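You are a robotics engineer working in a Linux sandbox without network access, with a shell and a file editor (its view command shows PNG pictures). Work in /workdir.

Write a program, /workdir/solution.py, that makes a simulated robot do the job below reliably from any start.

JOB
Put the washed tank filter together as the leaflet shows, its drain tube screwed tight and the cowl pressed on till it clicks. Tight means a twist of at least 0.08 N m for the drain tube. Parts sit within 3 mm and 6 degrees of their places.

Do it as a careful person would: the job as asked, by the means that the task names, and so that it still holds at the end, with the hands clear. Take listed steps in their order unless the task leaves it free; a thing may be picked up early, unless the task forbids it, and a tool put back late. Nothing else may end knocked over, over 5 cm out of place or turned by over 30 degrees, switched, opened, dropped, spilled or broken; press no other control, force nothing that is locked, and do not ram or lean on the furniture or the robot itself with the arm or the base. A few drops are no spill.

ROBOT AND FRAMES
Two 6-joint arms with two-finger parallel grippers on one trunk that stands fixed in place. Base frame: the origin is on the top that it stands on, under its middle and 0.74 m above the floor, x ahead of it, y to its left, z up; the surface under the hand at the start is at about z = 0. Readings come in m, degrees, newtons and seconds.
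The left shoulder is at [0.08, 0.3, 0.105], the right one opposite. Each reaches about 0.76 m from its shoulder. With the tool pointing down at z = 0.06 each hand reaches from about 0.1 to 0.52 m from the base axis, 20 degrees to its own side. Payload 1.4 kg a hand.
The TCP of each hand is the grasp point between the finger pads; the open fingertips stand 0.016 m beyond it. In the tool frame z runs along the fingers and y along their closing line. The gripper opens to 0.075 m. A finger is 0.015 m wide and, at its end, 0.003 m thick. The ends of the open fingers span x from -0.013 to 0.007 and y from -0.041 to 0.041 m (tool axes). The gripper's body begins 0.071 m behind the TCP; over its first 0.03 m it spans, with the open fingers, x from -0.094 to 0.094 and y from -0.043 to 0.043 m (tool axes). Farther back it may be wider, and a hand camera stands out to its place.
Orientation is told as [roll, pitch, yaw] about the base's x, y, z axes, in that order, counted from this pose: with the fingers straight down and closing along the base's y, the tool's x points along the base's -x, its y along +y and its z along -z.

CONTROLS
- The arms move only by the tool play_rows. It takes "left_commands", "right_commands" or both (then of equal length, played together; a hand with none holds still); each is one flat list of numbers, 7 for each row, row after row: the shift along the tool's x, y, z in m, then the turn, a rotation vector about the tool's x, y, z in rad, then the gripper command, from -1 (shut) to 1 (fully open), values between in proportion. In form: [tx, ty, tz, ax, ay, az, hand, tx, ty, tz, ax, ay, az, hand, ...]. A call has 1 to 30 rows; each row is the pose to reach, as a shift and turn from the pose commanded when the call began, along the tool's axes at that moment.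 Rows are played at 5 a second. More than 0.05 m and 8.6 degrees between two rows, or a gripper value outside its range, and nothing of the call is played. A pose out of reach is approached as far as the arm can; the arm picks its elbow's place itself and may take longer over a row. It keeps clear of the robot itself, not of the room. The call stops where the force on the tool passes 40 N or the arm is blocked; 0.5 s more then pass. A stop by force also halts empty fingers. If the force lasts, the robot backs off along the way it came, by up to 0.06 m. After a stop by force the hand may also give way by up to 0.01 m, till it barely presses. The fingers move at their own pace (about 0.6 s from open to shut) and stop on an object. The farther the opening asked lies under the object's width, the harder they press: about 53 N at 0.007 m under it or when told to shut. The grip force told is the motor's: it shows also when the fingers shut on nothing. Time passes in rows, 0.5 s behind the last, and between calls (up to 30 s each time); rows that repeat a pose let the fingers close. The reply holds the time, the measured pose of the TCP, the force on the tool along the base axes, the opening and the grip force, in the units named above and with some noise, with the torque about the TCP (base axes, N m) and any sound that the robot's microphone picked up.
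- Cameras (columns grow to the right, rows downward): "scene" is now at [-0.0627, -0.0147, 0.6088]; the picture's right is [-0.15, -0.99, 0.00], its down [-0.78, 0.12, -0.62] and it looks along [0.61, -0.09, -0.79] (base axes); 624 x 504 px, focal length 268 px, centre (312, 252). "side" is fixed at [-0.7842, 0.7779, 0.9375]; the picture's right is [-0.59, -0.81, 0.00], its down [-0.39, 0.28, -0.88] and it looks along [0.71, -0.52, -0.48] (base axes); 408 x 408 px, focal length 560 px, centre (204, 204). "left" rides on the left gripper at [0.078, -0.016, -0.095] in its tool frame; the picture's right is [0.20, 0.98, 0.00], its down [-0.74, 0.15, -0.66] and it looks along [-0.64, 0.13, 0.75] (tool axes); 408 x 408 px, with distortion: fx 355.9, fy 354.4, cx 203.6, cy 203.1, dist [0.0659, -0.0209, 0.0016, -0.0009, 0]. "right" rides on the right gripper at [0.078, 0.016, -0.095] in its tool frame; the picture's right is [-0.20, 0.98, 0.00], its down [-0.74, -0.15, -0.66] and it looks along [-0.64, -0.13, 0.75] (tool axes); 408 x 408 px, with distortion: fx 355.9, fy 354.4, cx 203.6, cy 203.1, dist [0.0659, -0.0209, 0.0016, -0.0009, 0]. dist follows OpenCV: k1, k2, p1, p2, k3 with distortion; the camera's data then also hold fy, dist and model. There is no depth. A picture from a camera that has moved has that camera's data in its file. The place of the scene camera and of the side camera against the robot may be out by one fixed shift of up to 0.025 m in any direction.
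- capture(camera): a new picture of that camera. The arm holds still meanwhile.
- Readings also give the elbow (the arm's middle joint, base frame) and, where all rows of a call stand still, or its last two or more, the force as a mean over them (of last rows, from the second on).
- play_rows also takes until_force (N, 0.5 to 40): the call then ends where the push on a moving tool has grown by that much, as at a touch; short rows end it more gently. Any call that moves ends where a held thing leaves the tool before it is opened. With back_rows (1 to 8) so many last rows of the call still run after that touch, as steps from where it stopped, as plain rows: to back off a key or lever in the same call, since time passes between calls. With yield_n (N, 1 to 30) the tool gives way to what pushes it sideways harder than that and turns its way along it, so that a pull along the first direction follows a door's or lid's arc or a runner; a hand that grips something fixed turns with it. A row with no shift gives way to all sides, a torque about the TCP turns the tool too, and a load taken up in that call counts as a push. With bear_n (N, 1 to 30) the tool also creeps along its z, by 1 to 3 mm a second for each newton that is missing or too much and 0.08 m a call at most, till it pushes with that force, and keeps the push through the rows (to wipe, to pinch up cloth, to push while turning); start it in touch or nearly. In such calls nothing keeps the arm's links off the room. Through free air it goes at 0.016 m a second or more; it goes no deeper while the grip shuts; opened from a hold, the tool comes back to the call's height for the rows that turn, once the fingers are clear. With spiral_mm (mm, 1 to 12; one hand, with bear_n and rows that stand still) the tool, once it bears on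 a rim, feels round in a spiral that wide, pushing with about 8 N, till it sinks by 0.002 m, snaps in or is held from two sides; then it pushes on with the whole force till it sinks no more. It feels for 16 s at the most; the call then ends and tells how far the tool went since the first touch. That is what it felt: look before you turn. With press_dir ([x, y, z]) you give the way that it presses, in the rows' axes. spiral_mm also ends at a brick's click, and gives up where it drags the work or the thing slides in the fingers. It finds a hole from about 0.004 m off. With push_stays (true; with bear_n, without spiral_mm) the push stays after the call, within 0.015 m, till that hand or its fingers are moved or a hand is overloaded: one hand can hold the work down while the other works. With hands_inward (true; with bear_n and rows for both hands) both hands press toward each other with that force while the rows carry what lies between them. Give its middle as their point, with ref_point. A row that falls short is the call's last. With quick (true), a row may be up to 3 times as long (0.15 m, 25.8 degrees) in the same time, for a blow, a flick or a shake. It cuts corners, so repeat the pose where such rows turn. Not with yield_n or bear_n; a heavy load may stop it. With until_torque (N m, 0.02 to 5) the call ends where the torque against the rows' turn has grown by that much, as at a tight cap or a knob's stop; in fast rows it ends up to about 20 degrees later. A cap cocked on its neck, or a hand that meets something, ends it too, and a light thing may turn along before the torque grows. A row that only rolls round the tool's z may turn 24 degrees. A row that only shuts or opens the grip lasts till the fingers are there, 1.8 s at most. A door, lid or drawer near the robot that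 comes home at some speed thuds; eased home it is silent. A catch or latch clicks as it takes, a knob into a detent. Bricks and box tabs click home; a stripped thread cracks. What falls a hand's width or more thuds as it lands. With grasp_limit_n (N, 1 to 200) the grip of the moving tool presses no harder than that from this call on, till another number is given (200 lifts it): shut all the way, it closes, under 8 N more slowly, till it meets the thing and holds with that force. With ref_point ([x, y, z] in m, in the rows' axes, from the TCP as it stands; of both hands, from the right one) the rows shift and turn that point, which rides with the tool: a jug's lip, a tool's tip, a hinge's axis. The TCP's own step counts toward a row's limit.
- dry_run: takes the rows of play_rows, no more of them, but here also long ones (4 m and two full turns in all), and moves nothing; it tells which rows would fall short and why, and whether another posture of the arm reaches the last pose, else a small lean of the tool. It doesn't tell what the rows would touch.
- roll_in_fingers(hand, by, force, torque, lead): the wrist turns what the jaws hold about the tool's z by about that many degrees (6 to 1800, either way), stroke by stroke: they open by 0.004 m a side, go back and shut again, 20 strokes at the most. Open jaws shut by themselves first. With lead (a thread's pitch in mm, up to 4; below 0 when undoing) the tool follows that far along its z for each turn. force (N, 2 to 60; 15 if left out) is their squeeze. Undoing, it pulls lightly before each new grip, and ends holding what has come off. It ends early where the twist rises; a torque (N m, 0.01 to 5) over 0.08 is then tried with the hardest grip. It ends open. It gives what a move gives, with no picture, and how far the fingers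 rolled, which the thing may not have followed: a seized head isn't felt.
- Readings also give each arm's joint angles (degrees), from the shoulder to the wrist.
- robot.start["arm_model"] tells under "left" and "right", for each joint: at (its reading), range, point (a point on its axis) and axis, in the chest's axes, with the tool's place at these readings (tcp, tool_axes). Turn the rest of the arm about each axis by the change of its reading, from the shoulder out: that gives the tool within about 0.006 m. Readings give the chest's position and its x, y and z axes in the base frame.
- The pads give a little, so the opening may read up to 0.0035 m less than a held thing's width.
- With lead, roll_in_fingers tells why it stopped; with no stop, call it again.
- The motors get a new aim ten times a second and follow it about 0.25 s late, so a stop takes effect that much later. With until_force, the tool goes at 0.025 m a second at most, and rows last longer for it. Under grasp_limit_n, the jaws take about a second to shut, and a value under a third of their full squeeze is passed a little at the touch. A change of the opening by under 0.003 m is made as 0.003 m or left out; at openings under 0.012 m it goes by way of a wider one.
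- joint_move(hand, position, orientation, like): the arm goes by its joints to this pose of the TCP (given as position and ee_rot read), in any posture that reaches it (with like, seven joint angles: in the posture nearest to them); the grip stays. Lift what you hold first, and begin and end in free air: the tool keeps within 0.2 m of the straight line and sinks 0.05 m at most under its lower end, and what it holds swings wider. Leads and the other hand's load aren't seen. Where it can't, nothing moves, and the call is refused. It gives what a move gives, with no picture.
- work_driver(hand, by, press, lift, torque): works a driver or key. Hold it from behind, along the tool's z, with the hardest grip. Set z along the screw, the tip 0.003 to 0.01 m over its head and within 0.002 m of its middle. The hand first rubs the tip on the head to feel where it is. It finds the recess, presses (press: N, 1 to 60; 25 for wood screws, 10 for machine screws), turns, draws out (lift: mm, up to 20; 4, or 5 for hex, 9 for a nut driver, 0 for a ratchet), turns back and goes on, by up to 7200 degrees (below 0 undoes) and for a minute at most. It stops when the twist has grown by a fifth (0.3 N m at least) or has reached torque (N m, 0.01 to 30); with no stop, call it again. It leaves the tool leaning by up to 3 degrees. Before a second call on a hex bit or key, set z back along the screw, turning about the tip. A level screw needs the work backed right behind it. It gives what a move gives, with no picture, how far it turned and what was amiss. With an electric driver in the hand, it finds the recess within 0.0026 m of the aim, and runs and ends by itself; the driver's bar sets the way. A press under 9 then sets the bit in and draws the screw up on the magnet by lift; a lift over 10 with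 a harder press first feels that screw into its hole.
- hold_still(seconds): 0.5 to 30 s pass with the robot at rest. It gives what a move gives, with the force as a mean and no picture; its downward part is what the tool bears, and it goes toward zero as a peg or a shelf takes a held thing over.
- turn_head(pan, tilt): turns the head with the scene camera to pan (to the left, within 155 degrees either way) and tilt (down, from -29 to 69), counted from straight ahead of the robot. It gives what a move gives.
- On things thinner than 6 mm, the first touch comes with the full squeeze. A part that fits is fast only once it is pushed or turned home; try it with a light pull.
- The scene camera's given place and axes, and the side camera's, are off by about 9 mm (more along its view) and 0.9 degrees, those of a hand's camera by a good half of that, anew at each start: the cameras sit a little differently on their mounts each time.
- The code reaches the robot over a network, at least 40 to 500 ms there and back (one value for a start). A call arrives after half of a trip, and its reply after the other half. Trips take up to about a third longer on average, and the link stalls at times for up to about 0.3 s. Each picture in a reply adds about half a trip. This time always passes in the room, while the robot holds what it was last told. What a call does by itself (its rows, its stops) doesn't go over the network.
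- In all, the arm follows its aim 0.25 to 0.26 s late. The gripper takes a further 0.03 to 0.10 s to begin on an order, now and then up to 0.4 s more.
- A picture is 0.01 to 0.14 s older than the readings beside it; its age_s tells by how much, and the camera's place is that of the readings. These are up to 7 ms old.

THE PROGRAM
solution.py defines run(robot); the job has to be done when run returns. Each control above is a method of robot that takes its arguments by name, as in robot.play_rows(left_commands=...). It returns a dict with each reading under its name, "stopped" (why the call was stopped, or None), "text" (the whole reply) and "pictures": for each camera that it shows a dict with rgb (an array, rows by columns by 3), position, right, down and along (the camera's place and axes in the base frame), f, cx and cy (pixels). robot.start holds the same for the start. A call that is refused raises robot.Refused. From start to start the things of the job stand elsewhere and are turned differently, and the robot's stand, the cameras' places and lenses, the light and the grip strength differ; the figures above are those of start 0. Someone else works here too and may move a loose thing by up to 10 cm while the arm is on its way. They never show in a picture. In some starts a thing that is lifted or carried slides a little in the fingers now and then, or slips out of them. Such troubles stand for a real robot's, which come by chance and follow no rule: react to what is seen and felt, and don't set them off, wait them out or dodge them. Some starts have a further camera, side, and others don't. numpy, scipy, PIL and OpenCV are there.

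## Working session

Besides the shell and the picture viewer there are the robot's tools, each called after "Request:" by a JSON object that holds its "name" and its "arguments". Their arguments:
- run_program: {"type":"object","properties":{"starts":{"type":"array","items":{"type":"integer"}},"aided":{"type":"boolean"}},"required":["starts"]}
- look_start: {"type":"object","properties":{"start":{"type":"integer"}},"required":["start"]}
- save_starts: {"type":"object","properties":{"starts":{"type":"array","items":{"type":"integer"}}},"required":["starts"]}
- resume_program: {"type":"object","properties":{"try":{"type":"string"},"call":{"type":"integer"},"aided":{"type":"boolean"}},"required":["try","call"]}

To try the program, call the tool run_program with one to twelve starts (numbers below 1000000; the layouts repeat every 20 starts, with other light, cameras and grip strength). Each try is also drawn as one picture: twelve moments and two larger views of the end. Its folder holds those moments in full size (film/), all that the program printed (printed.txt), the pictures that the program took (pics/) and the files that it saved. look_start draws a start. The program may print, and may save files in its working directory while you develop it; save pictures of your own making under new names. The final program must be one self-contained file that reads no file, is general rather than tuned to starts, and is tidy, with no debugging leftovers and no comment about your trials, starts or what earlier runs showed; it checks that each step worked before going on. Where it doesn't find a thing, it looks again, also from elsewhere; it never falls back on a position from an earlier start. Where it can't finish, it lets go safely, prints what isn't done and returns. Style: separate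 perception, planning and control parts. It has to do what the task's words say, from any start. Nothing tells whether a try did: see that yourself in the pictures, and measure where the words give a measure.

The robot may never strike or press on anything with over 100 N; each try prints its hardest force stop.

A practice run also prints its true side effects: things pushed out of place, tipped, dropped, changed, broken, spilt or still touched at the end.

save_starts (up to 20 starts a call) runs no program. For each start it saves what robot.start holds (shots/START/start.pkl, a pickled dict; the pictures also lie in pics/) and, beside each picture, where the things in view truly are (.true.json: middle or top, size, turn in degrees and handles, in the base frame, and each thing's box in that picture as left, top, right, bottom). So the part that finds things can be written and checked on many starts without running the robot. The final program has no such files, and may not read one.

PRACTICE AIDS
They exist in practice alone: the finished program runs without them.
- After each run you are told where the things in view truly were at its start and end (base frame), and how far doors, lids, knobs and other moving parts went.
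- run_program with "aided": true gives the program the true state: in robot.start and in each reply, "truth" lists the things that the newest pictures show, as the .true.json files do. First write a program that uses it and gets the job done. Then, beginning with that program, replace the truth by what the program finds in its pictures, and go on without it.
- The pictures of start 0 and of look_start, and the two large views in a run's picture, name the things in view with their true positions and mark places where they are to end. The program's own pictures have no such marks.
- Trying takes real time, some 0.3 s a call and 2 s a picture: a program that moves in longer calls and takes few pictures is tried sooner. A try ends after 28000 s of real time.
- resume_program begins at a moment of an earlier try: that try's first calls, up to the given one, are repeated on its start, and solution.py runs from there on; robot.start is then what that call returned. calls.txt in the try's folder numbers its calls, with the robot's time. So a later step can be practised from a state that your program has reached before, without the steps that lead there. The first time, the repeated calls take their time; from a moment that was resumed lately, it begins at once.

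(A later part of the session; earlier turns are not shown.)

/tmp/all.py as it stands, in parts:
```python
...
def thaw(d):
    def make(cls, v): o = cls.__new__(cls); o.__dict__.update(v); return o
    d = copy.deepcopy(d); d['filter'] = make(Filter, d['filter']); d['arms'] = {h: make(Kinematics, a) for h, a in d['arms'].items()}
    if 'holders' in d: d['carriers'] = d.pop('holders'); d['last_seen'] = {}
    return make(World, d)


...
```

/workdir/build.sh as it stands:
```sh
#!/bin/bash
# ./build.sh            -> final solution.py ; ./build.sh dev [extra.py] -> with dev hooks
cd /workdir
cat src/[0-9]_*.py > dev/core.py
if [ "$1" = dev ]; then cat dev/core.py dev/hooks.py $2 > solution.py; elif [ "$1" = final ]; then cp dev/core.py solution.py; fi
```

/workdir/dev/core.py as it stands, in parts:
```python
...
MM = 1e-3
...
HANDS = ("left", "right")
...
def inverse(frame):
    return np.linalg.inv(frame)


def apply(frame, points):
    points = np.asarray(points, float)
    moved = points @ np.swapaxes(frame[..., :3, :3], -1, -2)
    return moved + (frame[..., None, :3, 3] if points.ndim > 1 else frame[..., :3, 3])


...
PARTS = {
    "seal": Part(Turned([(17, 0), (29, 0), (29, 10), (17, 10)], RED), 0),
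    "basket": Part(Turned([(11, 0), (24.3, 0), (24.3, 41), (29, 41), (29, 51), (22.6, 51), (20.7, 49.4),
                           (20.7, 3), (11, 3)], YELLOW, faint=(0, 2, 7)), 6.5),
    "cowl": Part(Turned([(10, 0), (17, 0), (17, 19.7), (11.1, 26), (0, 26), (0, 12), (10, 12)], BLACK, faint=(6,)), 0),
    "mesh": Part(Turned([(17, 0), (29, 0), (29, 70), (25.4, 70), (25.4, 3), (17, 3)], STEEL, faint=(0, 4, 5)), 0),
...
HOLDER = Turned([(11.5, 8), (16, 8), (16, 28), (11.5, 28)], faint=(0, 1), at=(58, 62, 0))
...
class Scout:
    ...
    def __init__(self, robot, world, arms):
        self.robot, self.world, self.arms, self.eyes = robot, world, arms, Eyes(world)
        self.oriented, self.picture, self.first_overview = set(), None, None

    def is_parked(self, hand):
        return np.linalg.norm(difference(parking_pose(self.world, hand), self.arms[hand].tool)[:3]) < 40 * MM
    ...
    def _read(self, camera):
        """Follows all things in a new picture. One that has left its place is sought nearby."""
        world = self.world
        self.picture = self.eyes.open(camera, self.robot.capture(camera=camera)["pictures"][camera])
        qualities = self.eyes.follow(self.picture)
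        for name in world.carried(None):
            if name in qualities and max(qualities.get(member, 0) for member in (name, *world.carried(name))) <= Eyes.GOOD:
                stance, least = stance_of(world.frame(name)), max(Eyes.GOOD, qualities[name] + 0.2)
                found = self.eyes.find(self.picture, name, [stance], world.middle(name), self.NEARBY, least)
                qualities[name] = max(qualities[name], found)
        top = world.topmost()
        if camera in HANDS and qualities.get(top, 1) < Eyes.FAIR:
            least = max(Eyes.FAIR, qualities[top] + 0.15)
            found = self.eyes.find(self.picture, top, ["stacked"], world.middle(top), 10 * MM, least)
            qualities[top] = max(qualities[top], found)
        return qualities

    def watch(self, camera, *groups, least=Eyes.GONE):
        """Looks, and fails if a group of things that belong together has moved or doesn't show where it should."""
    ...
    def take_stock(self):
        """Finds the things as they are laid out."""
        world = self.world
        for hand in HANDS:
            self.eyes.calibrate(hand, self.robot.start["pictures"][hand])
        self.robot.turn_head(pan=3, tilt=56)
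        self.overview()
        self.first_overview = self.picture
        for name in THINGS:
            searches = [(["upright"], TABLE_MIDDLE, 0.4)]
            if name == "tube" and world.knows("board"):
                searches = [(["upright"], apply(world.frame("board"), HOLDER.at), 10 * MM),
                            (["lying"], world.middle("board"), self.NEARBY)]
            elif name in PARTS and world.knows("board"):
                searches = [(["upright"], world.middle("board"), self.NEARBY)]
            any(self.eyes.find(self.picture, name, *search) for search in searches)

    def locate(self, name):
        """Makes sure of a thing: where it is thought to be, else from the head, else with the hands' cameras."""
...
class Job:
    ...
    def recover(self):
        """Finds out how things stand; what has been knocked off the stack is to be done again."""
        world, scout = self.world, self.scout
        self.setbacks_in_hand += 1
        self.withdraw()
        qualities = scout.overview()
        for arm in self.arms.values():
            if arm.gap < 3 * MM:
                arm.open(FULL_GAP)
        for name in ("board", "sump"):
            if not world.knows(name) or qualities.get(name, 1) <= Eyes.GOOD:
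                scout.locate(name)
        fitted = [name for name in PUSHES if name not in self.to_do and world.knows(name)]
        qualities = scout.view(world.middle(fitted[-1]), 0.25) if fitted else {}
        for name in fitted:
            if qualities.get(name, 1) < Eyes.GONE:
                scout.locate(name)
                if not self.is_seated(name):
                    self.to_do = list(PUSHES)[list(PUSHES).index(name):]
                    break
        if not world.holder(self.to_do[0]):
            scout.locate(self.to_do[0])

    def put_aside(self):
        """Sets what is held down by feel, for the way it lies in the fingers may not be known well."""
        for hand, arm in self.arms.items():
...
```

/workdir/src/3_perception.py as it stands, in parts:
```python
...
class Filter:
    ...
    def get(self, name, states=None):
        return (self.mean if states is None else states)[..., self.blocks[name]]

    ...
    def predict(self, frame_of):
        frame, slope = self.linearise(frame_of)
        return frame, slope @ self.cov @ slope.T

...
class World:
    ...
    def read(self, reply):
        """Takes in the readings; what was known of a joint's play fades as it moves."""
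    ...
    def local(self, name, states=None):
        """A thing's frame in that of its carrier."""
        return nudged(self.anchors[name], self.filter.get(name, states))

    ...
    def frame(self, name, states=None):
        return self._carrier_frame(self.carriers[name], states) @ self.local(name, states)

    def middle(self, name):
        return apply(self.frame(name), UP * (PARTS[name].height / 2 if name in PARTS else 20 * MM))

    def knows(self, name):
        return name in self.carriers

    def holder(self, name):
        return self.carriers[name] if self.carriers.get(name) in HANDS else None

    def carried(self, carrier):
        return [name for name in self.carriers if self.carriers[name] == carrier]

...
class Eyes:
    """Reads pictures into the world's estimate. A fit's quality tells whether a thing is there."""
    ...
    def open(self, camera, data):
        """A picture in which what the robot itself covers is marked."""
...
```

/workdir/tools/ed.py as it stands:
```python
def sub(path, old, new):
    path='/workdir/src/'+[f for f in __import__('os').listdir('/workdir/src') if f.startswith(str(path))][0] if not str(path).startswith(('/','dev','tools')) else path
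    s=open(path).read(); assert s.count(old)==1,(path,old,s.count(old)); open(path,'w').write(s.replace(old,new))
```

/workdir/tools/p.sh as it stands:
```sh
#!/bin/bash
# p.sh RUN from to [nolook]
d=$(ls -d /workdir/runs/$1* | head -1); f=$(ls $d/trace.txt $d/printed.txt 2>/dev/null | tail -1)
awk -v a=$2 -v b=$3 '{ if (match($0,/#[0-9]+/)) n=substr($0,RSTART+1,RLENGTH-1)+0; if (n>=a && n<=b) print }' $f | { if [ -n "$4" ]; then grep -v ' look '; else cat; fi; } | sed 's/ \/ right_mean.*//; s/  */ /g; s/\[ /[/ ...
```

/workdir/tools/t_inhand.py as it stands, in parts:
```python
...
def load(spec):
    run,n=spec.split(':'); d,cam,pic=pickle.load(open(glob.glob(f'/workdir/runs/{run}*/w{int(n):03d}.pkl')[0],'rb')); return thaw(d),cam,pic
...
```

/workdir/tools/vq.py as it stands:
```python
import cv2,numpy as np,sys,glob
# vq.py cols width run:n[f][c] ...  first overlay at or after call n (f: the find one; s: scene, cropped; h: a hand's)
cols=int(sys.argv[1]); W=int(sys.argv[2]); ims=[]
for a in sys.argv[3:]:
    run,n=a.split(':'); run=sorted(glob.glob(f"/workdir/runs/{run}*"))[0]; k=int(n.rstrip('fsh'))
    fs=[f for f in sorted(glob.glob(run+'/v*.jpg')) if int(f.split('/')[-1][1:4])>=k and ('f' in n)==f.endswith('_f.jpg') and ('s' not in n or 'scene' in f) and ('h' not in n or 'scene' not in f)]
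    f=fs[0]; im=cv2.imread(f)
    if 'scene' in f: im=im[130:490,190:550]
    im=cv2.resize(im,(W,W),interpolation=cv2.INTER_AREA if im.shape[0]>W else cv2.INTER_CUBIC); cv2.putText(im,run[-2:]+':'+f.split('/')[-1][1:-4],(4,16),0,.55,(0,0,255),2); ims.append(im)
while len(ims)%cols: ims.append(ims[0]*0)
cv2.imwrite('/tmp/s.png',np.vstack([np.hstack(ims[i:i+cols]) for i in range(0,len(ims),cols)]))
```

```bash
cd /workdir && cat > /tmp/e.py <<'E'
exec(open('/workdir/tools/ed.py').read())
sub(5,'''                searches = [(["upright"], apply(world.frame("board"), HOLDER.at), 10 * MM),
                            (["lying"], world.middle("board"), self.NEARBY)]''','''                searches = [(["upright"], apply(world.frame("board"), HOLDER.at), 10 * MM, Eyes.GONE),
                            (["lying"], world.middle("board"), self.NEARBY, Eyes.FAIR)]''')
sub(5,'''        self.oriented, self.picture, self.first_overview = set(), None, None
''','''        self.oriented, self.picture, self.first_overview = set(), None, None
        self.close_qualities = {}
''')
sub(5,'''            qualities[top] = max(qualities[top], found)
        return qualities
''','''            qualities[top] = max(qualities[top], found)
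        self.close_qualities.update(qualities if camera in HANDS else {})
        return qualities
''')
sub(6,'''        if not world.holder(self.to_do[0]):
            scout.locate(self.to_do[0])
''','''        if not world.holder(self.to_do[0]):
            astray = [name for name in self.to_do[1:] if scout.close_qualities.get(name, 1) < Eyes.NO_TRACE]
            for name in (*astray, self.to_do[0]):
                scout.locate(name)
''')
E
python3 /tmp/e.py && ./build.sh && W=200 tools/p.sh 038_start133 300 420 | grep -v "^ *#[0-9]* left look" | cut -c1-190 | head -210
```

```text
 #300 look left corr [-0.05 0.05 -0.13]: basket q0.73 n114 s1 | board q0.88 n90 s1 | sump q0.42 n158 s0 | mesh q0.71 n55 s0 | tube q0.58 n43 s0
 basket on sump [-1.09 0.45 52.38] axis [0.61 -0.] 
 mesh on sump [-2.78 -0.25 22.52] axis [0.87 0.29] 
 tube on sump [0.36 0.46 30.96] axis [-0.08 -0.23] in hand [107.39 -0.22 27.7] axis [-0.98 0. -0.18]
 #301 look right corr [0.14 -0.01 -0.04]: basket q0.66 n134 s0 | tube q0.79 n91 s0 | mesh!(0.69) q0.82 n63 s1
 basket on sump [-1.11 0.45 52.39] axis [0.62 -0.02] 
 mesh on sump [-4.04 -0.88 22.26] axis [1.37 0.6] 
 tube on sump [0.54 0.48 30.91] axis [-0.12 -0.26] in hand [107.4 -0.21 27.76] axis [-0.98 0. -0.18]
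 #303 right settle(2) at [305.21 138.39 141.33] miss [-0.2 0.02 0.07 0.05 -0.07 0.02] F [0.8, -0.2, -0.3] Tz 0.04 gap 28.4 32.3
 #304 right move(1) at [306.2 139.01 138.52] miss [0.78 0.65 7.26 0.82 -0.37 0.11] F [-1.9, -2.0, -0.3] Tz -0.03 gap 28.4 32.2
 #305 look left corr [-0.36 0.39 0.15]: basket!(0.57) q0.77 n113 s0 | board q0.88 n90 s0 | sump q0.47 n151 s1 | mesh q0.75 n54 s8 | tube q0.52 n39 s0
 basket on sump [-0.81 1.17 53.04] axis [1.16 0.25] 
 mesh on sump [-3.15 0.66 22.72] axis [1.28 0.26] 
 tube on sump [1.65 2.56 28.13] axis [-0.48 -1.06] in hand [107.33 -0.2 27.76] axis [-0.98 0. -0.18]
 #306 look right corr [-0.39 0.12 -0.14]: basket q0.80 n135 s1 | tube q0.77 n84 s1 | mesh q0.75 n69 s3
 basket on sump [-0.66 1.07 52.78] axis [1.24 0.33] 
 mesh on sump [-3.24 0.54 22.8] axis [1.37 0.34] 
 tube on sump [1.33 2.84 27.83] axis [-0.47 -1.04] in hand [107.47 -0.2 27.95] axis [-0.98 0. -0.18]
 #307 right move(1) at [306.53 138.65 141.86] miss [-0.38 0.1 -2.03 -0.41 0.28 0.09] F [-0.6, -0.7, -0.2] Tz 0.06 gap 28.4 32.3
 #308 look left corr [0.13 -0.21 -0.16]: basket!(0.39) q0.77 n113 s0 | board q0.87 n91 s0 | sump q0.52 n162 s1 | mesh q0.63 n56 s3 | tube q0.57 n42 s0
 basket on sump [0.19 0.47 53.05] axis [0.87 -0.04] 
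 mesh on sump [-3.01 0.82 22.98] axis [1.36 0.22] 
 tube on sump [3.19 -0.41 30.71] axis [0.34 0.51] in hand [107.5 -0.19 27.8] axis [-0.98 0. -0.18]
 #309 look right corr [-2.37 0.95 0.42]: basket!(0.63) q0.78 n126 s0 | tube q0.78 n91 s0 | mesh q0.77 n62 s1
 basket on sump [-1.15 -0.05 52.72] axis [1.04 0.82] 
 mesh on sump [-3. 0.82 22.97] axis [1.38 0.22] 
 tube on sump [0.86 0.83 31.16] axis [0.27 0.4] in hand [107.46 -0.21 27.94] axis [-0.98 0. -0.18]
 #314 right settle(5) at [304.01 137.86 141.5] miss [-0.25 -0.15 0.11 0.06 0.07 0.12] F [0.0, 1.1, -0.7] Tz 0.0 gap 28.4 32.6
 #315 look left corr [0.03 -0.16 -0.28]: basket q0.73 n114 s2 | board q0.86 n90 s0 | sump q0.49 n162 s1 | mesh q0.69 n55 s1 | tube q0.55 n43 s0
 basket on sump [-0.93 0.03 53.04] axis [1.04 0.58] 
 mesh on sump [-2.9 0.88 23.1] axis [1.35 0.16] 
 tube on sump [1.22 -0. 30.83] axis [0.1 -0.1] in hand [107.47 -0.2 27.88] axis [-0.98 0. -0.18]
 #316 look right corr [-0.45 0.31 0.11]: basket q0.77 n133 s2 | tube q0.76 n90 s0 | mesh q0.76 n64 s0
 basket on sump [-0.94 -0. 53.01] axis [0.98 0.58] 
 mesh on sump [-2.89 0.88 23.11] axis [1.36 0.16] 
 tube on sump [0.7 0.4 30.95] axis [0.11 -0.15] in hand [107.47 -0.21 27.9] axis [-0.98 0. -0.18]
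 #321 right settle(5) at [303.86 138.09 141.97] miss [-0.13 0.09 0.54 0.1 0.06 0.08] F [-0.2, 1.2, -0.6] Tz -0.01 gap 28.4 32.2
 #322 right move(1) at [303.91 139.13 139.19] miss [-0.07 1.13 7.76 1.06 -0.62 -0.01] F [-1.2, 1.8, -1.2] Tz -0.06 gap 28.4 32.8
 #323 look left corr [-0.13 0.32 0.29]: basket!(0.39) q0.82 n113 s1 | board q0.86 n91 s0 | sump q0.49 n157 s1 | mesh q0.79 n55 s3 | tube q0.54 n41 s0
 basket on sump [-0.17 1.25 53.06] axis [1.69 0.1] 
 mesh on sump [-2.83 0.93 23.19] axis [1.42 0.18] 
 tube on sump [-0.56 3.12 28.49] axis [-0.49 -0.84] in hand [107.55 -0.21 27.56] axis [-0.98 0. -0.18]
 #324 look right corr [0.7 -0.23 -0.16]: basket q0.77 n137 s3 | tube q0.78 n84 s1 | mesh!(0.58) q0.84 n71 s2
 basket on sump [-1.16 1.61 53.48] axis [1.98 0.16] 
 mesh on sump [-4.49 0.98 23.58] axis [2.52 0.37] 
 tube on sump [0.84 2.67 28.17] axis [-0.57 -0.88] in hand [107.62 -0.17 27.67] axis [-0.98 0. -0.18]
 #325 right move(1) at [303.8 137.35 142.73] miss [0.17 -0.72 -1.35 -0.02 -0.07 -0.11] F [-0.4, 0.4, -1.2] Tz -0.06 gap 28.4 31.8
 #326 look left corr [-0.04 0.07 0.38]: basket!(0.26) q0.78 n113 s1 | board q0.87 n90 s0 | sump q0.52 n147 s1 | mesh!(0.67) q0.79 n58 s2 | tube q0.59 n44 s0
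 basket on sump [-1.71 0.47 52.88] axis [0.58 -0.32] 
 mesh on sump [-4.57 1.98 23.36] axis [1.05 -0.35] 
 tube on sump [-1.1 -0.03 31.84] axis [-0.05 0.08] in hand [107.64 -0.16 27.53] axis [-0.98 0. -0.18]
 #327 look right corr [-0.02 0.13 -0.01]: basket!(0.63) q0.76 n135 s0 | tube q0.78 n92 s0 | mesh q0.79 n62 s0
 basket on sump [-2.55 0.19 52.95] axis [0.73 0.36] 
 mesh on sump [-4.45 1.89 23.26] axis [1.11 -0.3] 
 tube on sump [-0.91 0.29 31.92] axis [-0.14 -0.01] in hand [107.53 -0.17 27.65] axis [-0.98 0. -0.18]
 #329 right settle(2) at [303.56 137.27 142.84] miss [-0.17 -0. 1.39 0.23 0.04 0.08] F [1.3, 1.6, -2.7] Tz 0.02 gap 28.4 32.0
 #330 look left corr [-0.03 0.03 0.18]: basket q0.76 n113 s1 | board q0.86 n90 s0 | sump q0.50 n154 s0 | mesh q0.82 n54 s0 | tube q0.60 n43 s0
 basket on sump [-2.44 0.25 53.37] axis [0.66 0.16] 
 mesh on sump [-4.42 1.84 23.52] axis [1.01 -0.31] 
 tube on sump [-1.57 0.31 32.17] axis [-0. -0.27] in hand [107.57 -0.16 27.55] axis [-0.98 0. -0.18]
 #331 look right corr [0.39 -0.19 -0.04]: basket q0.69 n135 s2 | tube q0.78 n93 s0 | mesh q0.78 n61 s0
 basket on sump [-2.47 0.27 53.35] axis [0.64 0.12] 
 mesh on sump [-4.42 1.82 23.52] axis [1.05 -0.29] 
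 tube on sump [-1.15 0.14 32.13] axis [-0.02 -0.28] in hand [107.56 -0.16 27.6] axis [-0.98 0. -0.18]
 #335 right settle(4) at [304.04 137.54 141.5] miss [0.19 0.16 0.07 -0.09 -0.03 0.01] F [-0.1, 1.0, 0.5] Tz 0.02 gap 28.4 32.1
 #336 right move(1) at [305.14 138.2 138.62] miss [1.28 0.82 7.19 1.21 -0.78 0.01] F [-1.7, -1.1, 0.8] Tz -0.05 gap 28.4 32.2
 #337 look left corr [0.36 -0.42 -0.66]: basket!(0.31) q0.81 n110 s1 | board q0.86 n91 s0 | sump q0.48 n158 s1 | mesh q0.75 n61 s3 | tube q0.53 n43 s0
 basket on sump [-1.01 1.24 53.27] axis [1.59 -0.02] 
 mesh on sump [-4.18 1.72 23.5] axis [1.19 -0.25] 
 tube on sump [0.97 1.71 28.09] axis [-0.56 -0.88] in hand [107.61 -0.12 26.76] axis [-0.99 0. -0.17]
 #338 look right corr [-0.05 0.04 0.23]: basket q0.81 n127 s0 | tube q0.76 n86 s0 | mesh!(0.67) q0.80 n70 s1
 basket on sump [-0.93 1.2 53.21] axis [1.64 0.03] 
 mesh on sump [-4.13 0.75 23.34] axis [2.1 0.11] 
 tube on sump [1.09 2.01 28.18] axis [-0.69 -1.04] in hand [107.73 -0.15 27.06] axis [-0.99 0. -0.17]
 #339 right move(1) at [305.66 138.7 139.8] miss [-0.01 -0.98 -4.17 -0.39 0.13 -0.01] F [-1.7, -1.8, -4.0] Tz 0.03 gap 28.4 32.6
 #340 look left corr [-0.16 0.25 0.57]: basket!(0.64) q0.78 n113 s0 | board q0.87 n90 s0 | sump q0.47 n160 s1 | mesh q0.70 n55 s1 | tube q0.58 n39 s1
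 basket on sump [-1.28 0.81 53.17] axis [0.71 -0.15] 
 mesh on sump [-4.13 1.13 23.33] axis [1.99 0.06] 
 tube on sump [-0.03 0.05 29.37] axis [0.11 0.38] in hand [107.75 -0.14 26.88] axis [-0.99 0. -0.17]
 #341 look right corr [0.04 -0.13 -0.21]: basket q0.73 n134 s0 | tube q0.76 n89 s0 | mesh q0.71 n67 s2
 basket on sump [-1.36 0.84 53.28] axis [0.6 -0.17] 
 mesh on sump [-4.05 1.12 23.31] axis [1.82 0.09] 
 tube on sump [0. 0.12 29.21] axis [0.13 0.3] in hand [107.66 -0.15 27.13] axis [-0.98 0. -0.17]
 #344 right settle(3) at [305.81 139.18 141.32] miss [0.26 -0.34 -0.06 -0.09 0.09 -0.02] F [-0.1, -0.2, -0.7] Tz 0.04 gap 28.4 32.2
 #345 look left corr [-0.03 0.03 0.15]: basket q0.77 n113 s0 | board q0.87 n90 s0 | sump q0.46 n159 s0 | mesh q0.70 n55 s1 | tube q0.53 n41 s0
 basket on sump [-1.42 0.96 53.36] axis [0.6 -0.19] 
 mesh on sump [-4.1 1.28 23.34] axis [1.74 0.04] 
 tube on sump [0.2 0.94 30.47] axis [0.09 0.11] in hand [107.66 -0.14 27.07] axis [-0.98 0. -0.17]
 #346 look right corr [-0.14 -0.04 -0.21]: basket q0.66 n138 s2 | tube q0.75 n90 s0 | mesh q0.76 n66 s1
 basket on sump [-1.54 0.96 53.39] axis [0.65 -0.18] 
 mesh on sump [-4.13 1.29 23.41] axis [1.68 0.06] 
 tube on sump [0.09 1. 30.28] axis [0.09 0.08] in hand [107.6 -0.14 27.23] axis [-0.98 0. -0.17]
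 #346 right settle(0) at [305.55 139.18 141.12] miss [0.05 -0.26 -0.2 -0.08 0.09 0.01] F [-0.1, -0.2, -0.7] Tz 0.04 gap 28.4 32.2
 #347 right move(1) at [305.73 140.79 138.92] miss [0.23 1.35 7.6 1.11 -0.64 0.11] F [-0.5, -0.9, -0.3] Tz 0.02 gap 28.4 32.4
 #348 look left corr [-0.01 -0.02 0.21]: basket!(0.23) q0.76 n112 s5 | board q0.87 n90 s0 | sump q0.54 n151 s9 | mesh!(0.13) q0.75 n68 s5 | tube q0.54 n39 s0
 basket on sump [0.94 4.21 54.85] axis [3.77 1.15] 
 mesh on sump [-2.67 2.97 24.42] axis [3.25 1.19] 
 tube on sump [1.31 5.81 29.02] axis [-0.44 -0.71] in hand [107.47 -0.14 26.49] axis [-0.99 0. -0.17]
 #349 look right corr [-0.08 0.09 -0.08]: basket q0.85 n136 s2 | tube q0.74 n83 s1 | mesh q0.72 n74 s8
 basket on sump [0.14 4.47 54.98] axis [4.19 1.29] 
 mesh on sump [-3.8 3.37 25.16] axis [3.81 1.13] 
 tube on sump [1.98 6.14 28.71] axis [-0.62 -0.91] in hand [107.57 -0.16 26.93] axis [-0.99 0. -0.17]
 #350 right move(1) at [305.6 136.61 144.08] miss [0.42 1.39 0.43 0.28 0.15 0.17] F [0.3, 0.5, -1.4] Tz 0.1 gap 28.4 32.3
 #351 look left corr [-0.05 0.07 -0.06]: basket!(0.21) q0.82 n110 s4 | board q0.87 n90 s0 | sump q0.47 n149 s3 | mesh!(0.31) q0.75 n57 s2 | tube q0.58 n44 s0
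 basket on sump [-0.96 2.14 53.67] axis [1.74 -0.22] 
 mesh on sump [-3.94 3.6 25.07] axis [2.4 -0.79] 
 tube on sump [0.83 1.28 33.26] axis [0.17 -0.21] in hand [107.58 -0.15 26.86] axis [-0.99 0. -0.17]
 #352 look right corr [0.17 0.06 0.3]: basket q0.80 n116 s2 | tube q0.80 n95 s0 | mesh q0.73 n61 s6
 basket on sump [-0.73 1.51 53.67] axis [1.71 0.37] 
 mesh on sump [-3.04 3.28 24.29] axis [2.18 -0.78] 
 tube on sump [0.87 1.52 33.49] axis [0.14 -0.37] in hand [107.68 -0.13 26.93] axis [-0.99 0. -0.17]
 #360 right settle(8) at [304.57 134.9 142.49] miss [-0.19 0.47 1.26 0.2 -0.12 0.04] F [-0.8, -0.9, -0.6] Tz 0.05 gap 28.4 32.5
 #361 look left corr [-0.08 0.09 0.49]: basket!(0.35) q0.79 n113 s2 | board q0.86 n89 s0 | sump q0.45 n161 s4 | mesh!(0.53) q0.75 n57 s2 | tube q0.59 n41 s0
 basket on sump [-0.07 -0.28 55.14] axis [1.83 -2.2] 
 mesh on sump [-2.65 2.64 25.06] axis [2.19 -2.58] 
 tube on sump [2.08 -1.52 31.92] axis [-0.09 -0.16] in hand [107.66 -0.12 26.91] axis [-0.99 0. -0.17]
 #362 look right corr [-0.51 0.82 0.16]: basket!(0.63) q0.80 n135 s0 | tube q0.79 n91 s0 | mesh q0.77 n64 s1
 basket on sump [-0.35 -0.76 54.48] axis [2.16 -1.18] 
 mesh on sump [-2.56 2.66 25.12] axis [2.04 -2.64] 
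 tube on sump [1.39 -0.47 32.1] axis [-0.04 -0.27] in hand [107.63 -0.12 27.02] axis [-0.99 0. -0.17]
 #364 right settle(2) at [303.1 135.15 141.16] miss [0.15 -0.11 0.13 -0.06 -0.2 0.03] F [0.5, 2.1, -0.9] Tz 0.06 gap 28.4 32.4
 #365 right move(1) at [303.65 136.39 139.1] miss [0.7 1.13 8.06 1.29 -0.88 0.12] F [-2.0, -0.9, 2.5] Tz -0.04 gap 28.4 32.8
 #366 look left corr [0.22 -0.26 -0.24]: basket!(0.33) q0.81 n112 s1 | board q0.85 n91 s0 | sump q0.53 n143 s1 | mesh!(0.53) q0.70 n55 s3 | tube q0.53 n41 s0
 basket on sump [-1.45 -0. 53.28] axis [0.56 -0.43] 
 mesh on sump [-4.14 1.61 24.85] axis [1.15 -0.94] 
 tube on sump [-0.67 0.67 29.39] axis [-0.85 -0.87] in hand [107.63 -0.1 25.87] axis [-0.99 0. -0.16]
 #367 look right corr [0.92 -0.53 -0.11]: basket q0.79 n111 s1 | tube q0.76 n87 s1 | mesh q0.80 n69 s6
 basket on sump [-1.71 -0.08 53.53] axis [0.7 -0.23] 
 mesh on sump [-3.79 1.56 24.2] axis [1.11 -0.98] 
 tube on sump [0.27 0.62 29.] axis [-0.74 -1.15] in hand [107.81 -0.08 26.5] axis [-0.99 0. -0.17]
Setback: the tube doesn't go into its opening
== #367 recover (989s)
 #368 left open(1) at [149.53 223.01 211.25] F [-0.9, 0.3, 1.2] Tz 0.01 gap 74.5 0.0
 #369 left move(1) at [133.72 232.41 247.37] miss [1.63 -2.18 0.58 0.11 -0.15 -0.25] F [2.4, 1.2, -1.8] Tz -0.07 gap 74.5 0.0
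 #370 right move(1) at [306.39 133.28 232.97] miss [2.12 -2.76 -3.91 -0.74 0.02 -0.8] F [2.0, 2.2, -0.8] Tz -0.05 gap 28.4 32.7
 #371 left travel(1) at [254.14 344.33 188.33] miss [-1.59 2.85 -1.67 0.13 0.43 0.28] F [-1.4, 2.6, -2.3] Tz -0.05 gap 74.5 0.0
 #373 right travel(2) at [255.96 -339.9 192.46] miss [0.23 1.78 2.46 0.06 -0.72 -0.03] F [-0.3, 0.0, 0.5] Tz 0.01 gap 28.4 32.5
 #374 look scene corr None: basket q0.81 n94 s3 | board q0.86 n118 s0 | sump q0.47 n114 s0 | cowl q0.84 n44 s0 | mesh q0.62 n39 s0
 #375 left travel(1) at [253.46 169.38 194.08] miss [1.56 -0.01 -0.19 0.14 -0.13 0.42] F [-0.1, 1.9, -0.7] Tz 0.06 gap 74.5 0.1
 #376 look left corr [1.97 0.61 -0.69]: basket q0.90 n182 s5 | board q0.90 n55 s0 | sump q0.46 n155 s2 | mesh q0.73 n67 s4 | cowl q0.87 n36 s1
 basket on sump [-2.06 -0.2 53.35] axis [0.58 -0.1] 
 mesh on sump [-4.03 1.49 24.05] axis [1.09 -0.67] 
 tube on sump [-136.87 -466.13 122.18] axis [0.8 -0.17 0.58] in hand [107.88 -0.07 26.45] axis [-0.99 0. -0.17]
== #376 fit tube (1010s)
== #376 put tube (1010s)
 #377 left travel(1) at [257.93 337.91 191.07] miss [2.2 -3.57 1.07 -0.54 0.25 -1.71] F [-1.3, -1.8, 0.3] Tz -0.1 gap 74.5 0.0
 #379 right travel(2) at [303.32 134.55 237.66] miss [0.48 -2.78 1.02 -0.25 0.24 -0.23] F [2.8, 1.3, 3.0] Tz 0.06 gap 28.4 32.5
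 #380 look scene corr None: basket q0.79 n75 s0 | board q0.84 n73 s0 | sump q0.48 n104 s0 | cowl q0.86 n44 s0 | mesh q0.69 n38 s0
 #381 look right corr [-0. -0.01 -0.]: tube q0.89 n127 s2
 tube on sump [1.11 0.25 126.54] axis [-0.91 -1.38] in hand [107.91 -0.24 31.13] axis [-0.98 0. -0.2]
 #382 left travel(1) at [179.04 257.58 210.17] miss [-1.01 0.49 -1.84 -0.01 0.02 0.99] F [-0.3, -0.8, -1.8] Tz -0.02 gap 74.5 0.1
 #383 look left corr [0.04 1.01 -1.29]: basket q0.84 n133 s1 | board q0.73 n96 s4 | sump q0.34 n147 s0 | tube!(0.59) q0.75 n99 s1 | mesh q0.69 n58 s1 | cowl q0.80 n38 s3
 basket on sump [-1.75 -0.25 53.08] axis [0.51 0.02] 
 mesh on sump [-3.72 1.39 23.75] axis [1.02 -0.54] 
 tube on sump [4.48 -1.24 126.48] axis [-1.16 0.68] in hand [107.84 -2.8 31.7] axis [-0.98 0.02 -0.18]
 #384 look right corr [2.47 -0.18 -0.49]: tube q0.84 n127 s14
 tube on sump [4.44 -1.25 126.24] axis [-0.5 -0.48] in hand [107.7 -0.24 30.78] axis [-0.98 0. -0.19]
== #384 enter tube (1022s)
 #385 right move(1) at [303.32 138.46 171.51] miss [1.56 2.51 -0.42 -0.09 -0.03 0.17] F [0.3, 3.7, 1.3] Tz -0.08 gap 28.4 32.4
 #386 look left corr [0.18 0.04 -0.28]: basket q0.81 n115 s0 | board q0.79 n84 s2 | sump q0.39 n153 s1 | tube q0.64 n68 s1 | mesh q0.69 n58 s1 | cowl q0.88 n27 s1
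 basket on sump [-1.69 -0.25 53.06] axis [0.42 0.04] 
 mesh on sump [-3.6 1.36 23.69] axis [0.93 -0.47] 
 tube on sump [-0.57 1.36 59.55] axis [0.02 0.25] in hand [107.74 -0.23 30.74] axis [-0.98 0. -0.19]
 #387 look right corr [0.22 0.1 0.03]: tube q0.86 n128 s3
 tube on sump [-0.45 1.36 59.48] axis [-0.03 0.13] in hand [107.83 -0.22 30.73] axis [-0.98 0. -0.19]
 #391 right settle(4) at [302.43 136.46 169.01] miss [0.21 0.04 -0.41 0.19 -0.15 -0.06] F [0.4, 1.5, 0.7] Tz -0.05 gap 28.4 31.7
 #392 look left corr [0. 0.02 -0.34]: basket q0.79 n116 s2 | board q0.80 n85 s2 | sump q0.48 n155 s4 | tube q0.65 n65 s0 | mesh q0.66 n58 s2 | cowl q0.91 n27 s0
 basket on sump [-1.3 -0.2 52.89] axis [0.33 0.06] 
 mesh on sump [-3.17 1.35 23.48] axis [0.84 -0.39] 
 tube on sump [-1.09 0.25 58.18] axis [-0.18 -0.18] in hand [107.83 -0.23 30.74] axis [-0.98 0. -0.19]
 #393 look right corr [0.11 0.03 -0.01]: tube q0.88 n128 s2
 tube on sump [-1.02 0.25 58.13] axis [-0.2 -0.25] in hand [107.85 -0.23 30.79] axis [-0.98 0. -0.19]
 #397 right settle(4) at [302.32 136.86 170.53] miss [-0.15 0.19 1.14 -0.06 0.03 0.13] F [2.1, 3.7, -2.1] Tz -0.01 gap 28.4 32.9
 #398 right move(1) at [302.7 136.04 160.11] miss [0.23 -0.62 2.23 0.34 -0.19 -0.07] F [0.1, 0.4, -0.2] Tz -0.01 gap 28.4 32.5
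 #399 look left corr [0.15 -0. 0.04]: basket q0.73 n116 s8 | board q0.81 n84 s2 | sump q0.50 n155 s3 | tube q0.64 n61 s0 | mesh q0.71 n58 s0 | cowl q0.87 n25 s0
 basket on sump [-1.07 -0.15 52.72] axis [0.28 0.09] 
 mesh on sump [-2.94 1.36 23.31] axis [0.82 -0.36] 
 tube on sump [-1.31 -0.37 48.98] axis [-0.02 -0.11] in hand [108.02 -0.12 30.31] axis [-0.98 0. -0.19]
 #400 look right corr [-0.38 0.21 -0.09]: basket q0.84 n49 s2 | tube q0.88 n125 s3
 basket on sump [-1.15 -0.12 52.73] axis [0.35 0.06] 
 tube on sump [-0.99 -0.01 48.92] axis [-0.44 -0.32] in hand [107.84 -0.23 30.97] axis [-0.98 0. -0.2]
== #400 enter tube (1039s)
 #401 right move(1) at [302.45 137.28 145.16] miss [-1.59 0.2 1.08 0.1 -0.01 -0.04] F [0.9, 0.8, -2.5] Tz 0.07 gap 28.4 33.0
 #402 look left corr [0.04 -0.01 -0.03]: basket q0.76 n116 s5 | board q0.79 n88 s2 | sump q0.52 n155 s2 | mesh q0.68 n58 s1 | tube q0.55 n48 s0 | cowl q0.88 n19 s0
 basket on sump [-1.02 -0.07 52.59] axis [0.33 0.08] 
 mesh on sump [-2.89 1.42 23.2] axis [0.86 -0.36] 
 tube on sump [-1.24 0.44 34.1] axis [-0.03 -0.09] in hand [107.79 -0.24 31.03] axis [-0.98 0. -0.2]
 #403 look right corr [0.79 -0.32 0.01]: basket q0.70 n124 s4 | tube q0.84 n100 s0 | mesh q0.54 n44 s1
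 basket on sump [-1.05 -0.06 52.6] axis [0.35 0.07] 
 mesh on sump [-2.82 1.38 23.19] axis [0.79 -0.34] 
 tube on sump [-0.7 0.02 33.96] axis [0.01 -0.16] in hand [107.98 -0.22 30.83] axis [-0.98 0. -0.2]
 #404 right settle(1) at [303.98 137.48 141.75] miss [-0.16 0.23 0.03 -0.21 0.03 0.21] F [0.0, -0.2, -1.0] Tz -0.01 gap 28.4 32.4
 #405 look left corr [0.05 0.01 -0.05]: basket q0.72 n117 s3 | board q0.81 n88 s1 | sump q0.51 n158 s1 | mesh q0.69 n58 s1 | tube q0.62 n45 s1 | cowl q0.89 n19 s0
 basket on sump [-0.99 -0.01 52.52] axis [0.33 0.07] 
 mesh on sump [-2.76 1.41 23.1] axis [0.8 -0.32] 
 tube on sump [-0.19 -0.26 30.23] axis [0.04 0.23] in hand [108. -0.21 30.79] axis [-0.98 0. -0.2]
 #406 look right corr [-0.67 0.42 0.48]: basket q0.68 n113 s6 | tube q0.82 n96 s0 | mesh!(0.52) q0.67 n60 s4
 basket on sump [-0.99 -0. 52.51] axis [0.33 0.07] 
 mesh on sump [-0.77 -0.04 22.3] axis [1.68 0.92] 
 tube on sump [-0.8 0.33 30.72] axis [-0.01 0.15] in hand [107.99 -0.22 30.87] axis [-0.98 0. -0.2]
 #410 right settle(4) at [304.3 137.78 141.91] miss [0.13 0.51 0.14 0.03 0.04 -0.06] F [0.3, 0.2, 0.6] Tz 0.02 gap 28.4 31.9
 #411 right move(1) at [303.82 138.66 137.63] miss [-0.35 1.38 5.86 0.78 -0.32 0.32] F [0.7, 0.1, 0.0] Tz -0.01 gap 28.4 32.4
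 #412 look left corr [-0.1 0.03 -0.19]: basket q0.72 n116 s7 | board q0.77 n88 s4 | sump q0.47 n160 s1 | mesh q0.57 n48 s2 | tube q0.55 n44 s0 | cowl q0.79 n19 s0
 basket on sump [-0.9 0.05 52.48] axis [0.31 0.07] 
 mesh on sump [-1.12 -0.52 22.18] axis [1.6 0.9] 
 tube on sump [-0.53 1.9 26.72] axis [0.09 -0.34] in hand [108.07 0.04 29.51] axis [-0.98 -0. -0.19]
 #413 look right corr [-0.3 -0.23 0.03]: basket q0.81 n138 s2 | tube q0.78 n87 s1 | mesh q0.71 n68 s9
 basket on sump [-0.91 0.04 52.48] axis [0.31 0.08] 
 mesh on sump [-1.49 -0.25 22.37] axis [1.66 0.85] 
 tube on sump [-0.05 2.36 26.58] axis [-0.25 -0.63] in hand [108.04 -0.22 30.54] axis [-0.98 0. -0.2]
```

```bash
cd /workdir && cat > /tmp/h.py <<'E'
exec(open('/workdir/tools/ld.py').read())
import glob,sys
r=sys.argv[1]
for f in sorted(glob.glob(f'/workdir/runs/{r}/w*.pkl'))[::int(sys.argv[2])]:
    b,cam,_=pickle.load(open(f,'rb')); w=thaw(b)
    if w.knows('sump'):
        c=w.filter.predict(lambda s:inverse(w.frame('board',s))@w.frame('sump',s))[1]
        print(f[-7:-4],cam[:2],(w.frame('sump')[:3,3]*1e3).round(1),((inverse(w.frame('board'))@w.frame('sump'))[:2,3]*1e3).round(1),(np.sqrt(np.diag(c))[:2]*1e3).round(1),' '.join('%s%s'%(k[0],(apply(w.local(k),[0,0,PARTS[k].height])[:2]*1e3).round(1)) for k in w.carried('sump') if k in('mesh','basket')))
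E
python3 /tmp/h.py 038_start133 5 | tr -s ' '; W=150 tools/p.sh 038_start133 413 450 | grep -E "tube on|right (move|press|open)|==" | head -30; python3 tools/vq.py 3 600 038_start133:323 038_start133:324 038_start133:348
```

```text
014 le [304.3 140. -0. ] [ 12.6 192.1] [0.5 0.2] 
025 le [306.1 138.9 0. ] [ 13.1 192.1] [0.3 0.2] 
044 le [304.4 137.1 -0. ] [ 12.8 192.1] [0.3 0.1] 
075 sc [302.5 137.3 0. ] [ 12.4 192.1] [0.2 0.1] 
088 ri [307.8 141.3 0.1] [ 12.3 192.2] [0.2 0.1] 
102 le [308.1 141.9 0.1] [ 12.3 192.2] [0.2 0.1] 
112 le [307.9 142.7 0.1] [ 12.3 192.2] [0.2 0.1] 
130 le [307.3 143.5 0.1] [ 12.3 192.3] [0.2 0.1] m[ 1.2 -1.4]
143 le [306.8 144.4 0.1] [ 12.3 192.3] [0.2 0.1] m[-0.1 -0.7]
153 le [306.7 144.6 0.1] [ 12.2 192.3] [0.2 0.1] m[-0.1 -0.6]
170 ri [306.5 144.5 0.1] [ 12.1 192.2] [0.2 0.1] b[-1.1 -1.2] m[-0.7 -0.4]
184 sc [306.8 144.8 0.1] [ 12.1 192.2] [0.1 0.1] b[-1.2 -1.2] m[-0.7 -0.4]
196 le [306.8 144.7 0.1] [ 12. 192.2] [0.1 0.1] b[-1.2 -1.2] m[-0.7 -0.4]
206 le [306.3 144.8 0.1] [ 12. 192.2] [0.1 0.1] b[-1.4 -1.2] m[-0.7 -0.6]
217 le [308.4 146. 0. ] [ 14.7 192.6] [0.5 0.4] b[-4.1 -1.8] m[-3.3 -1.3]
230 ri [309.3 145.2 0. ] [ 15.4 192.1] [0.5 0.3] b[-4.9 -1.3] m[-2.5 -1.5]
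244 ri [309.2 145.2 0. ] [ 15.3 192.1] [0.4 0.2] b[-4.8 -1.4] m[-2.4 -1.4]
257 ri [309.1 145. 0.1] [ 15.3 192.1] [0.4 0.2] b[-4.8 -1.4] m[-2.4 -1.3]
267 ri [309.1 145.1 0.1] [ 15.3 192.1] [0.4 0.2] b[-4.7 -1.4] m[-2.4 -1.4]
277 le [308.9 145.5 0.1] [ 15.3 192.1] [0.3 0.2] b[-4.9 -1.3] m[-2.5 -1.4]
284 ri [308.9 145.6 0.1] [ 15.1 191.9] [0.3 0.2] b[-3.2 -0.5] m[-2.5 -1.3]
293 le [308.8 145.8 0.1] [ 15. 191.9] [0.3 0.2] b[-0.7 0.4] m[-1.8 -0.1]
306 ri [308.8 145.8 0.1] [ 14.8 191.8] [0.2 0.2] b[-0.1 1.2] m[-1.9 0.9]
323 le [305.9 145.3 0.2] [ 11.9 191.6] [0.5 0.4] b[-0.4 0.3] m[-1.5 0.9]
331 ri [308.5 144.8 0.2] [ 14.4 190.8] [0.6 0.4] b[-2.5 0.3] m[-3.7 1.4]
345 le [308.7 145.4 0.2] [ 14.7 191.4] [0.6 0.4] b[-1.6 0.6] m[-2.5 1.2]
352 ri [307.8 143.3 0.1] [ 13.6 189.3] [0.8 0.6] b[-0.3 2. ] m[-1.8 2.7]
374 sc [308.6 145. -0.2] [ 14.5 190.9] [0.8 0.5] b[-2. -0.] m[-3.2 0.6]
384 ri [308.9 144.5 -0.8] [ 14.7 190.4] [0.4 0.2] b[-2.1 -0.1] m[-3.2 0.9]
399 le [308.7 144.8 -0.8] [ 14.5 190.4] [0.3 0.2] b[-1.9 0.1] m[-2.9 1.1]
406 ri [308.6 144.9 -0.7] [ 14.3 190.4] [0.3 0.2] b[-1.5 0.3] m[-2.5 1.3]
421 le [308.6 144.9 -0.7] [ 14.3 190.4] [0.3 0.2] b[-1.4 0.4] m[-0.3 1. ]
430 ri [308.6 144.9 -0.7] [ 14.3 190.3] [0.3 0.2] b[-1.3 0.6] m[-0.5 1.1]
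449 le [308.1 145.3 -0.5] [ 14. 190.5] [0.2 0.2] b[-1.2 0.6] m[-0.5 0.9]
480 le [305.7 146.3 -0.1] [ 11.7 191.4] [0.2 0.2] b[0.8 0. ] m[0.8 0.2]
509 le [305.5 146.4 0. ] [ 11.5 191.5] [0.2 0.2] b[ 0.9 -0.1] m[0.8 0. ]
524 le [305.4 146.4 0.1] [ 11.5 191.6] [0.2 0.1] b[ 0.9 -0.1] m[ 0.8 -0. ]
537 le [305.3 146.5 0.1] [ 11.4 191.7] [0.1 0.1] b[ 0.9 -0.1] m[ 0.7 -0.1]
 tube on sump [-0.05 2.36 26.58] axis [-0.25 -0.63] in hand [108.04 -0.22 30.54] axis [-0.98 0. -0.2]
 #414 right move(1) at [303.91 136.57 142.21] miss [-0.23 -0.75 -1.99 -0.11 0.09 -0.] F [0.3, 2.0, -0.4] Tz -0.03 gap 28.4 32.7
 tube on sump [-0.38 -1.29 30.66] axis [0.13 0.2] in hand [108.07 -0.2 30.45] axis [-0.98 0. -0.19]
 tube on sump [-0.73 -0.73 30.94] axis [0.05 0.08] in hand [108.07 -0.2 30.61] axis [-0.98 0. -0.2]
 tube on sump [-0.36 -0.22 29.47] axis [0.28 -0.01] in hand [108.06 -0.2 30.59] axis [-0.98 0. -0.2]
 tube on sump [-0.13 -0.27 29.46] axis [0.18 -0.02] in hand [108.06 -0.2 30.68] axis [-0.98 0. -0.2]
 #423 right move(1) at [303.91 138.61 136.77] miss [-0.3 1.26 5.02 0.74 -0.21 0.5] F [-2.1, -3.1, -0.2] Tz 0.03 gap 28.4 31.7
 tube on sump [-0.6 1.79 25.81] axis [0.23 -0.24] in hand [108.19 0.02 29.4] axis [-0.98 -0. -0.19]
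 tube on sump [-0.39 2.36 25.79] axis [-0. -0.54] in hand [108.13 -0.12 30.2] axis [-0.98 0. -0.19]
 #426 right move(1) at [303.23 138.99 136.69] miss [-0.89 1.67 5.01 0.58 -0.11 0.44] F [-1.6, -1.2, 0.1] Tz 0.01 gap 28.4 32.3
 #428 right press(2) at [302.88 138.97 132.35] miss [-1.24 1.66 0.68 0.33 0.05 0.53] F [1.0, 4.2, -0.9] Tz -0.06 gap 28.4 32.5
 tube on sump [-2.29 1.39 21.05] axis [0.49 0.32] in hand [108.42 -0.05 28.91] axis [-0.98 0. -0.18]
 tube on sump [-1.38 1.51 20.84] axis [0.14 0.09] in hand [108.31 -0.54 29.41] axis [-0.98 0. -0.19]
 #431 right open(1) at [302.34 141.06 134.59] F [0.5, 0.2, -1.5] Tz -0.04 gap 45.7 0.1
 #432 right move(1) at [276.28 96.94 147.56] miss [1.58 2.35 2.9 0.72 -0.29 -0.03] F [0.6, 2.7, 0.1] Tz 0.01 gap 45.7 0.0
 tube on sump [-1.97 1.29 21.59] axis [-0.2 0.65] 
 tube on sump [-1.61 1.25 20.72] axis [0.22 0.11] 
== #434 screw_tube (1090s)
 tube on sump [-1.68 0.93 20.63] axis [0.16 0.22] 
 tube on sump [-1.57 0.77 20.53] axis [0.15 0.24] 
 tube on sump [-1.71 0.69 19.71] axis [0.13 0.15] 
```

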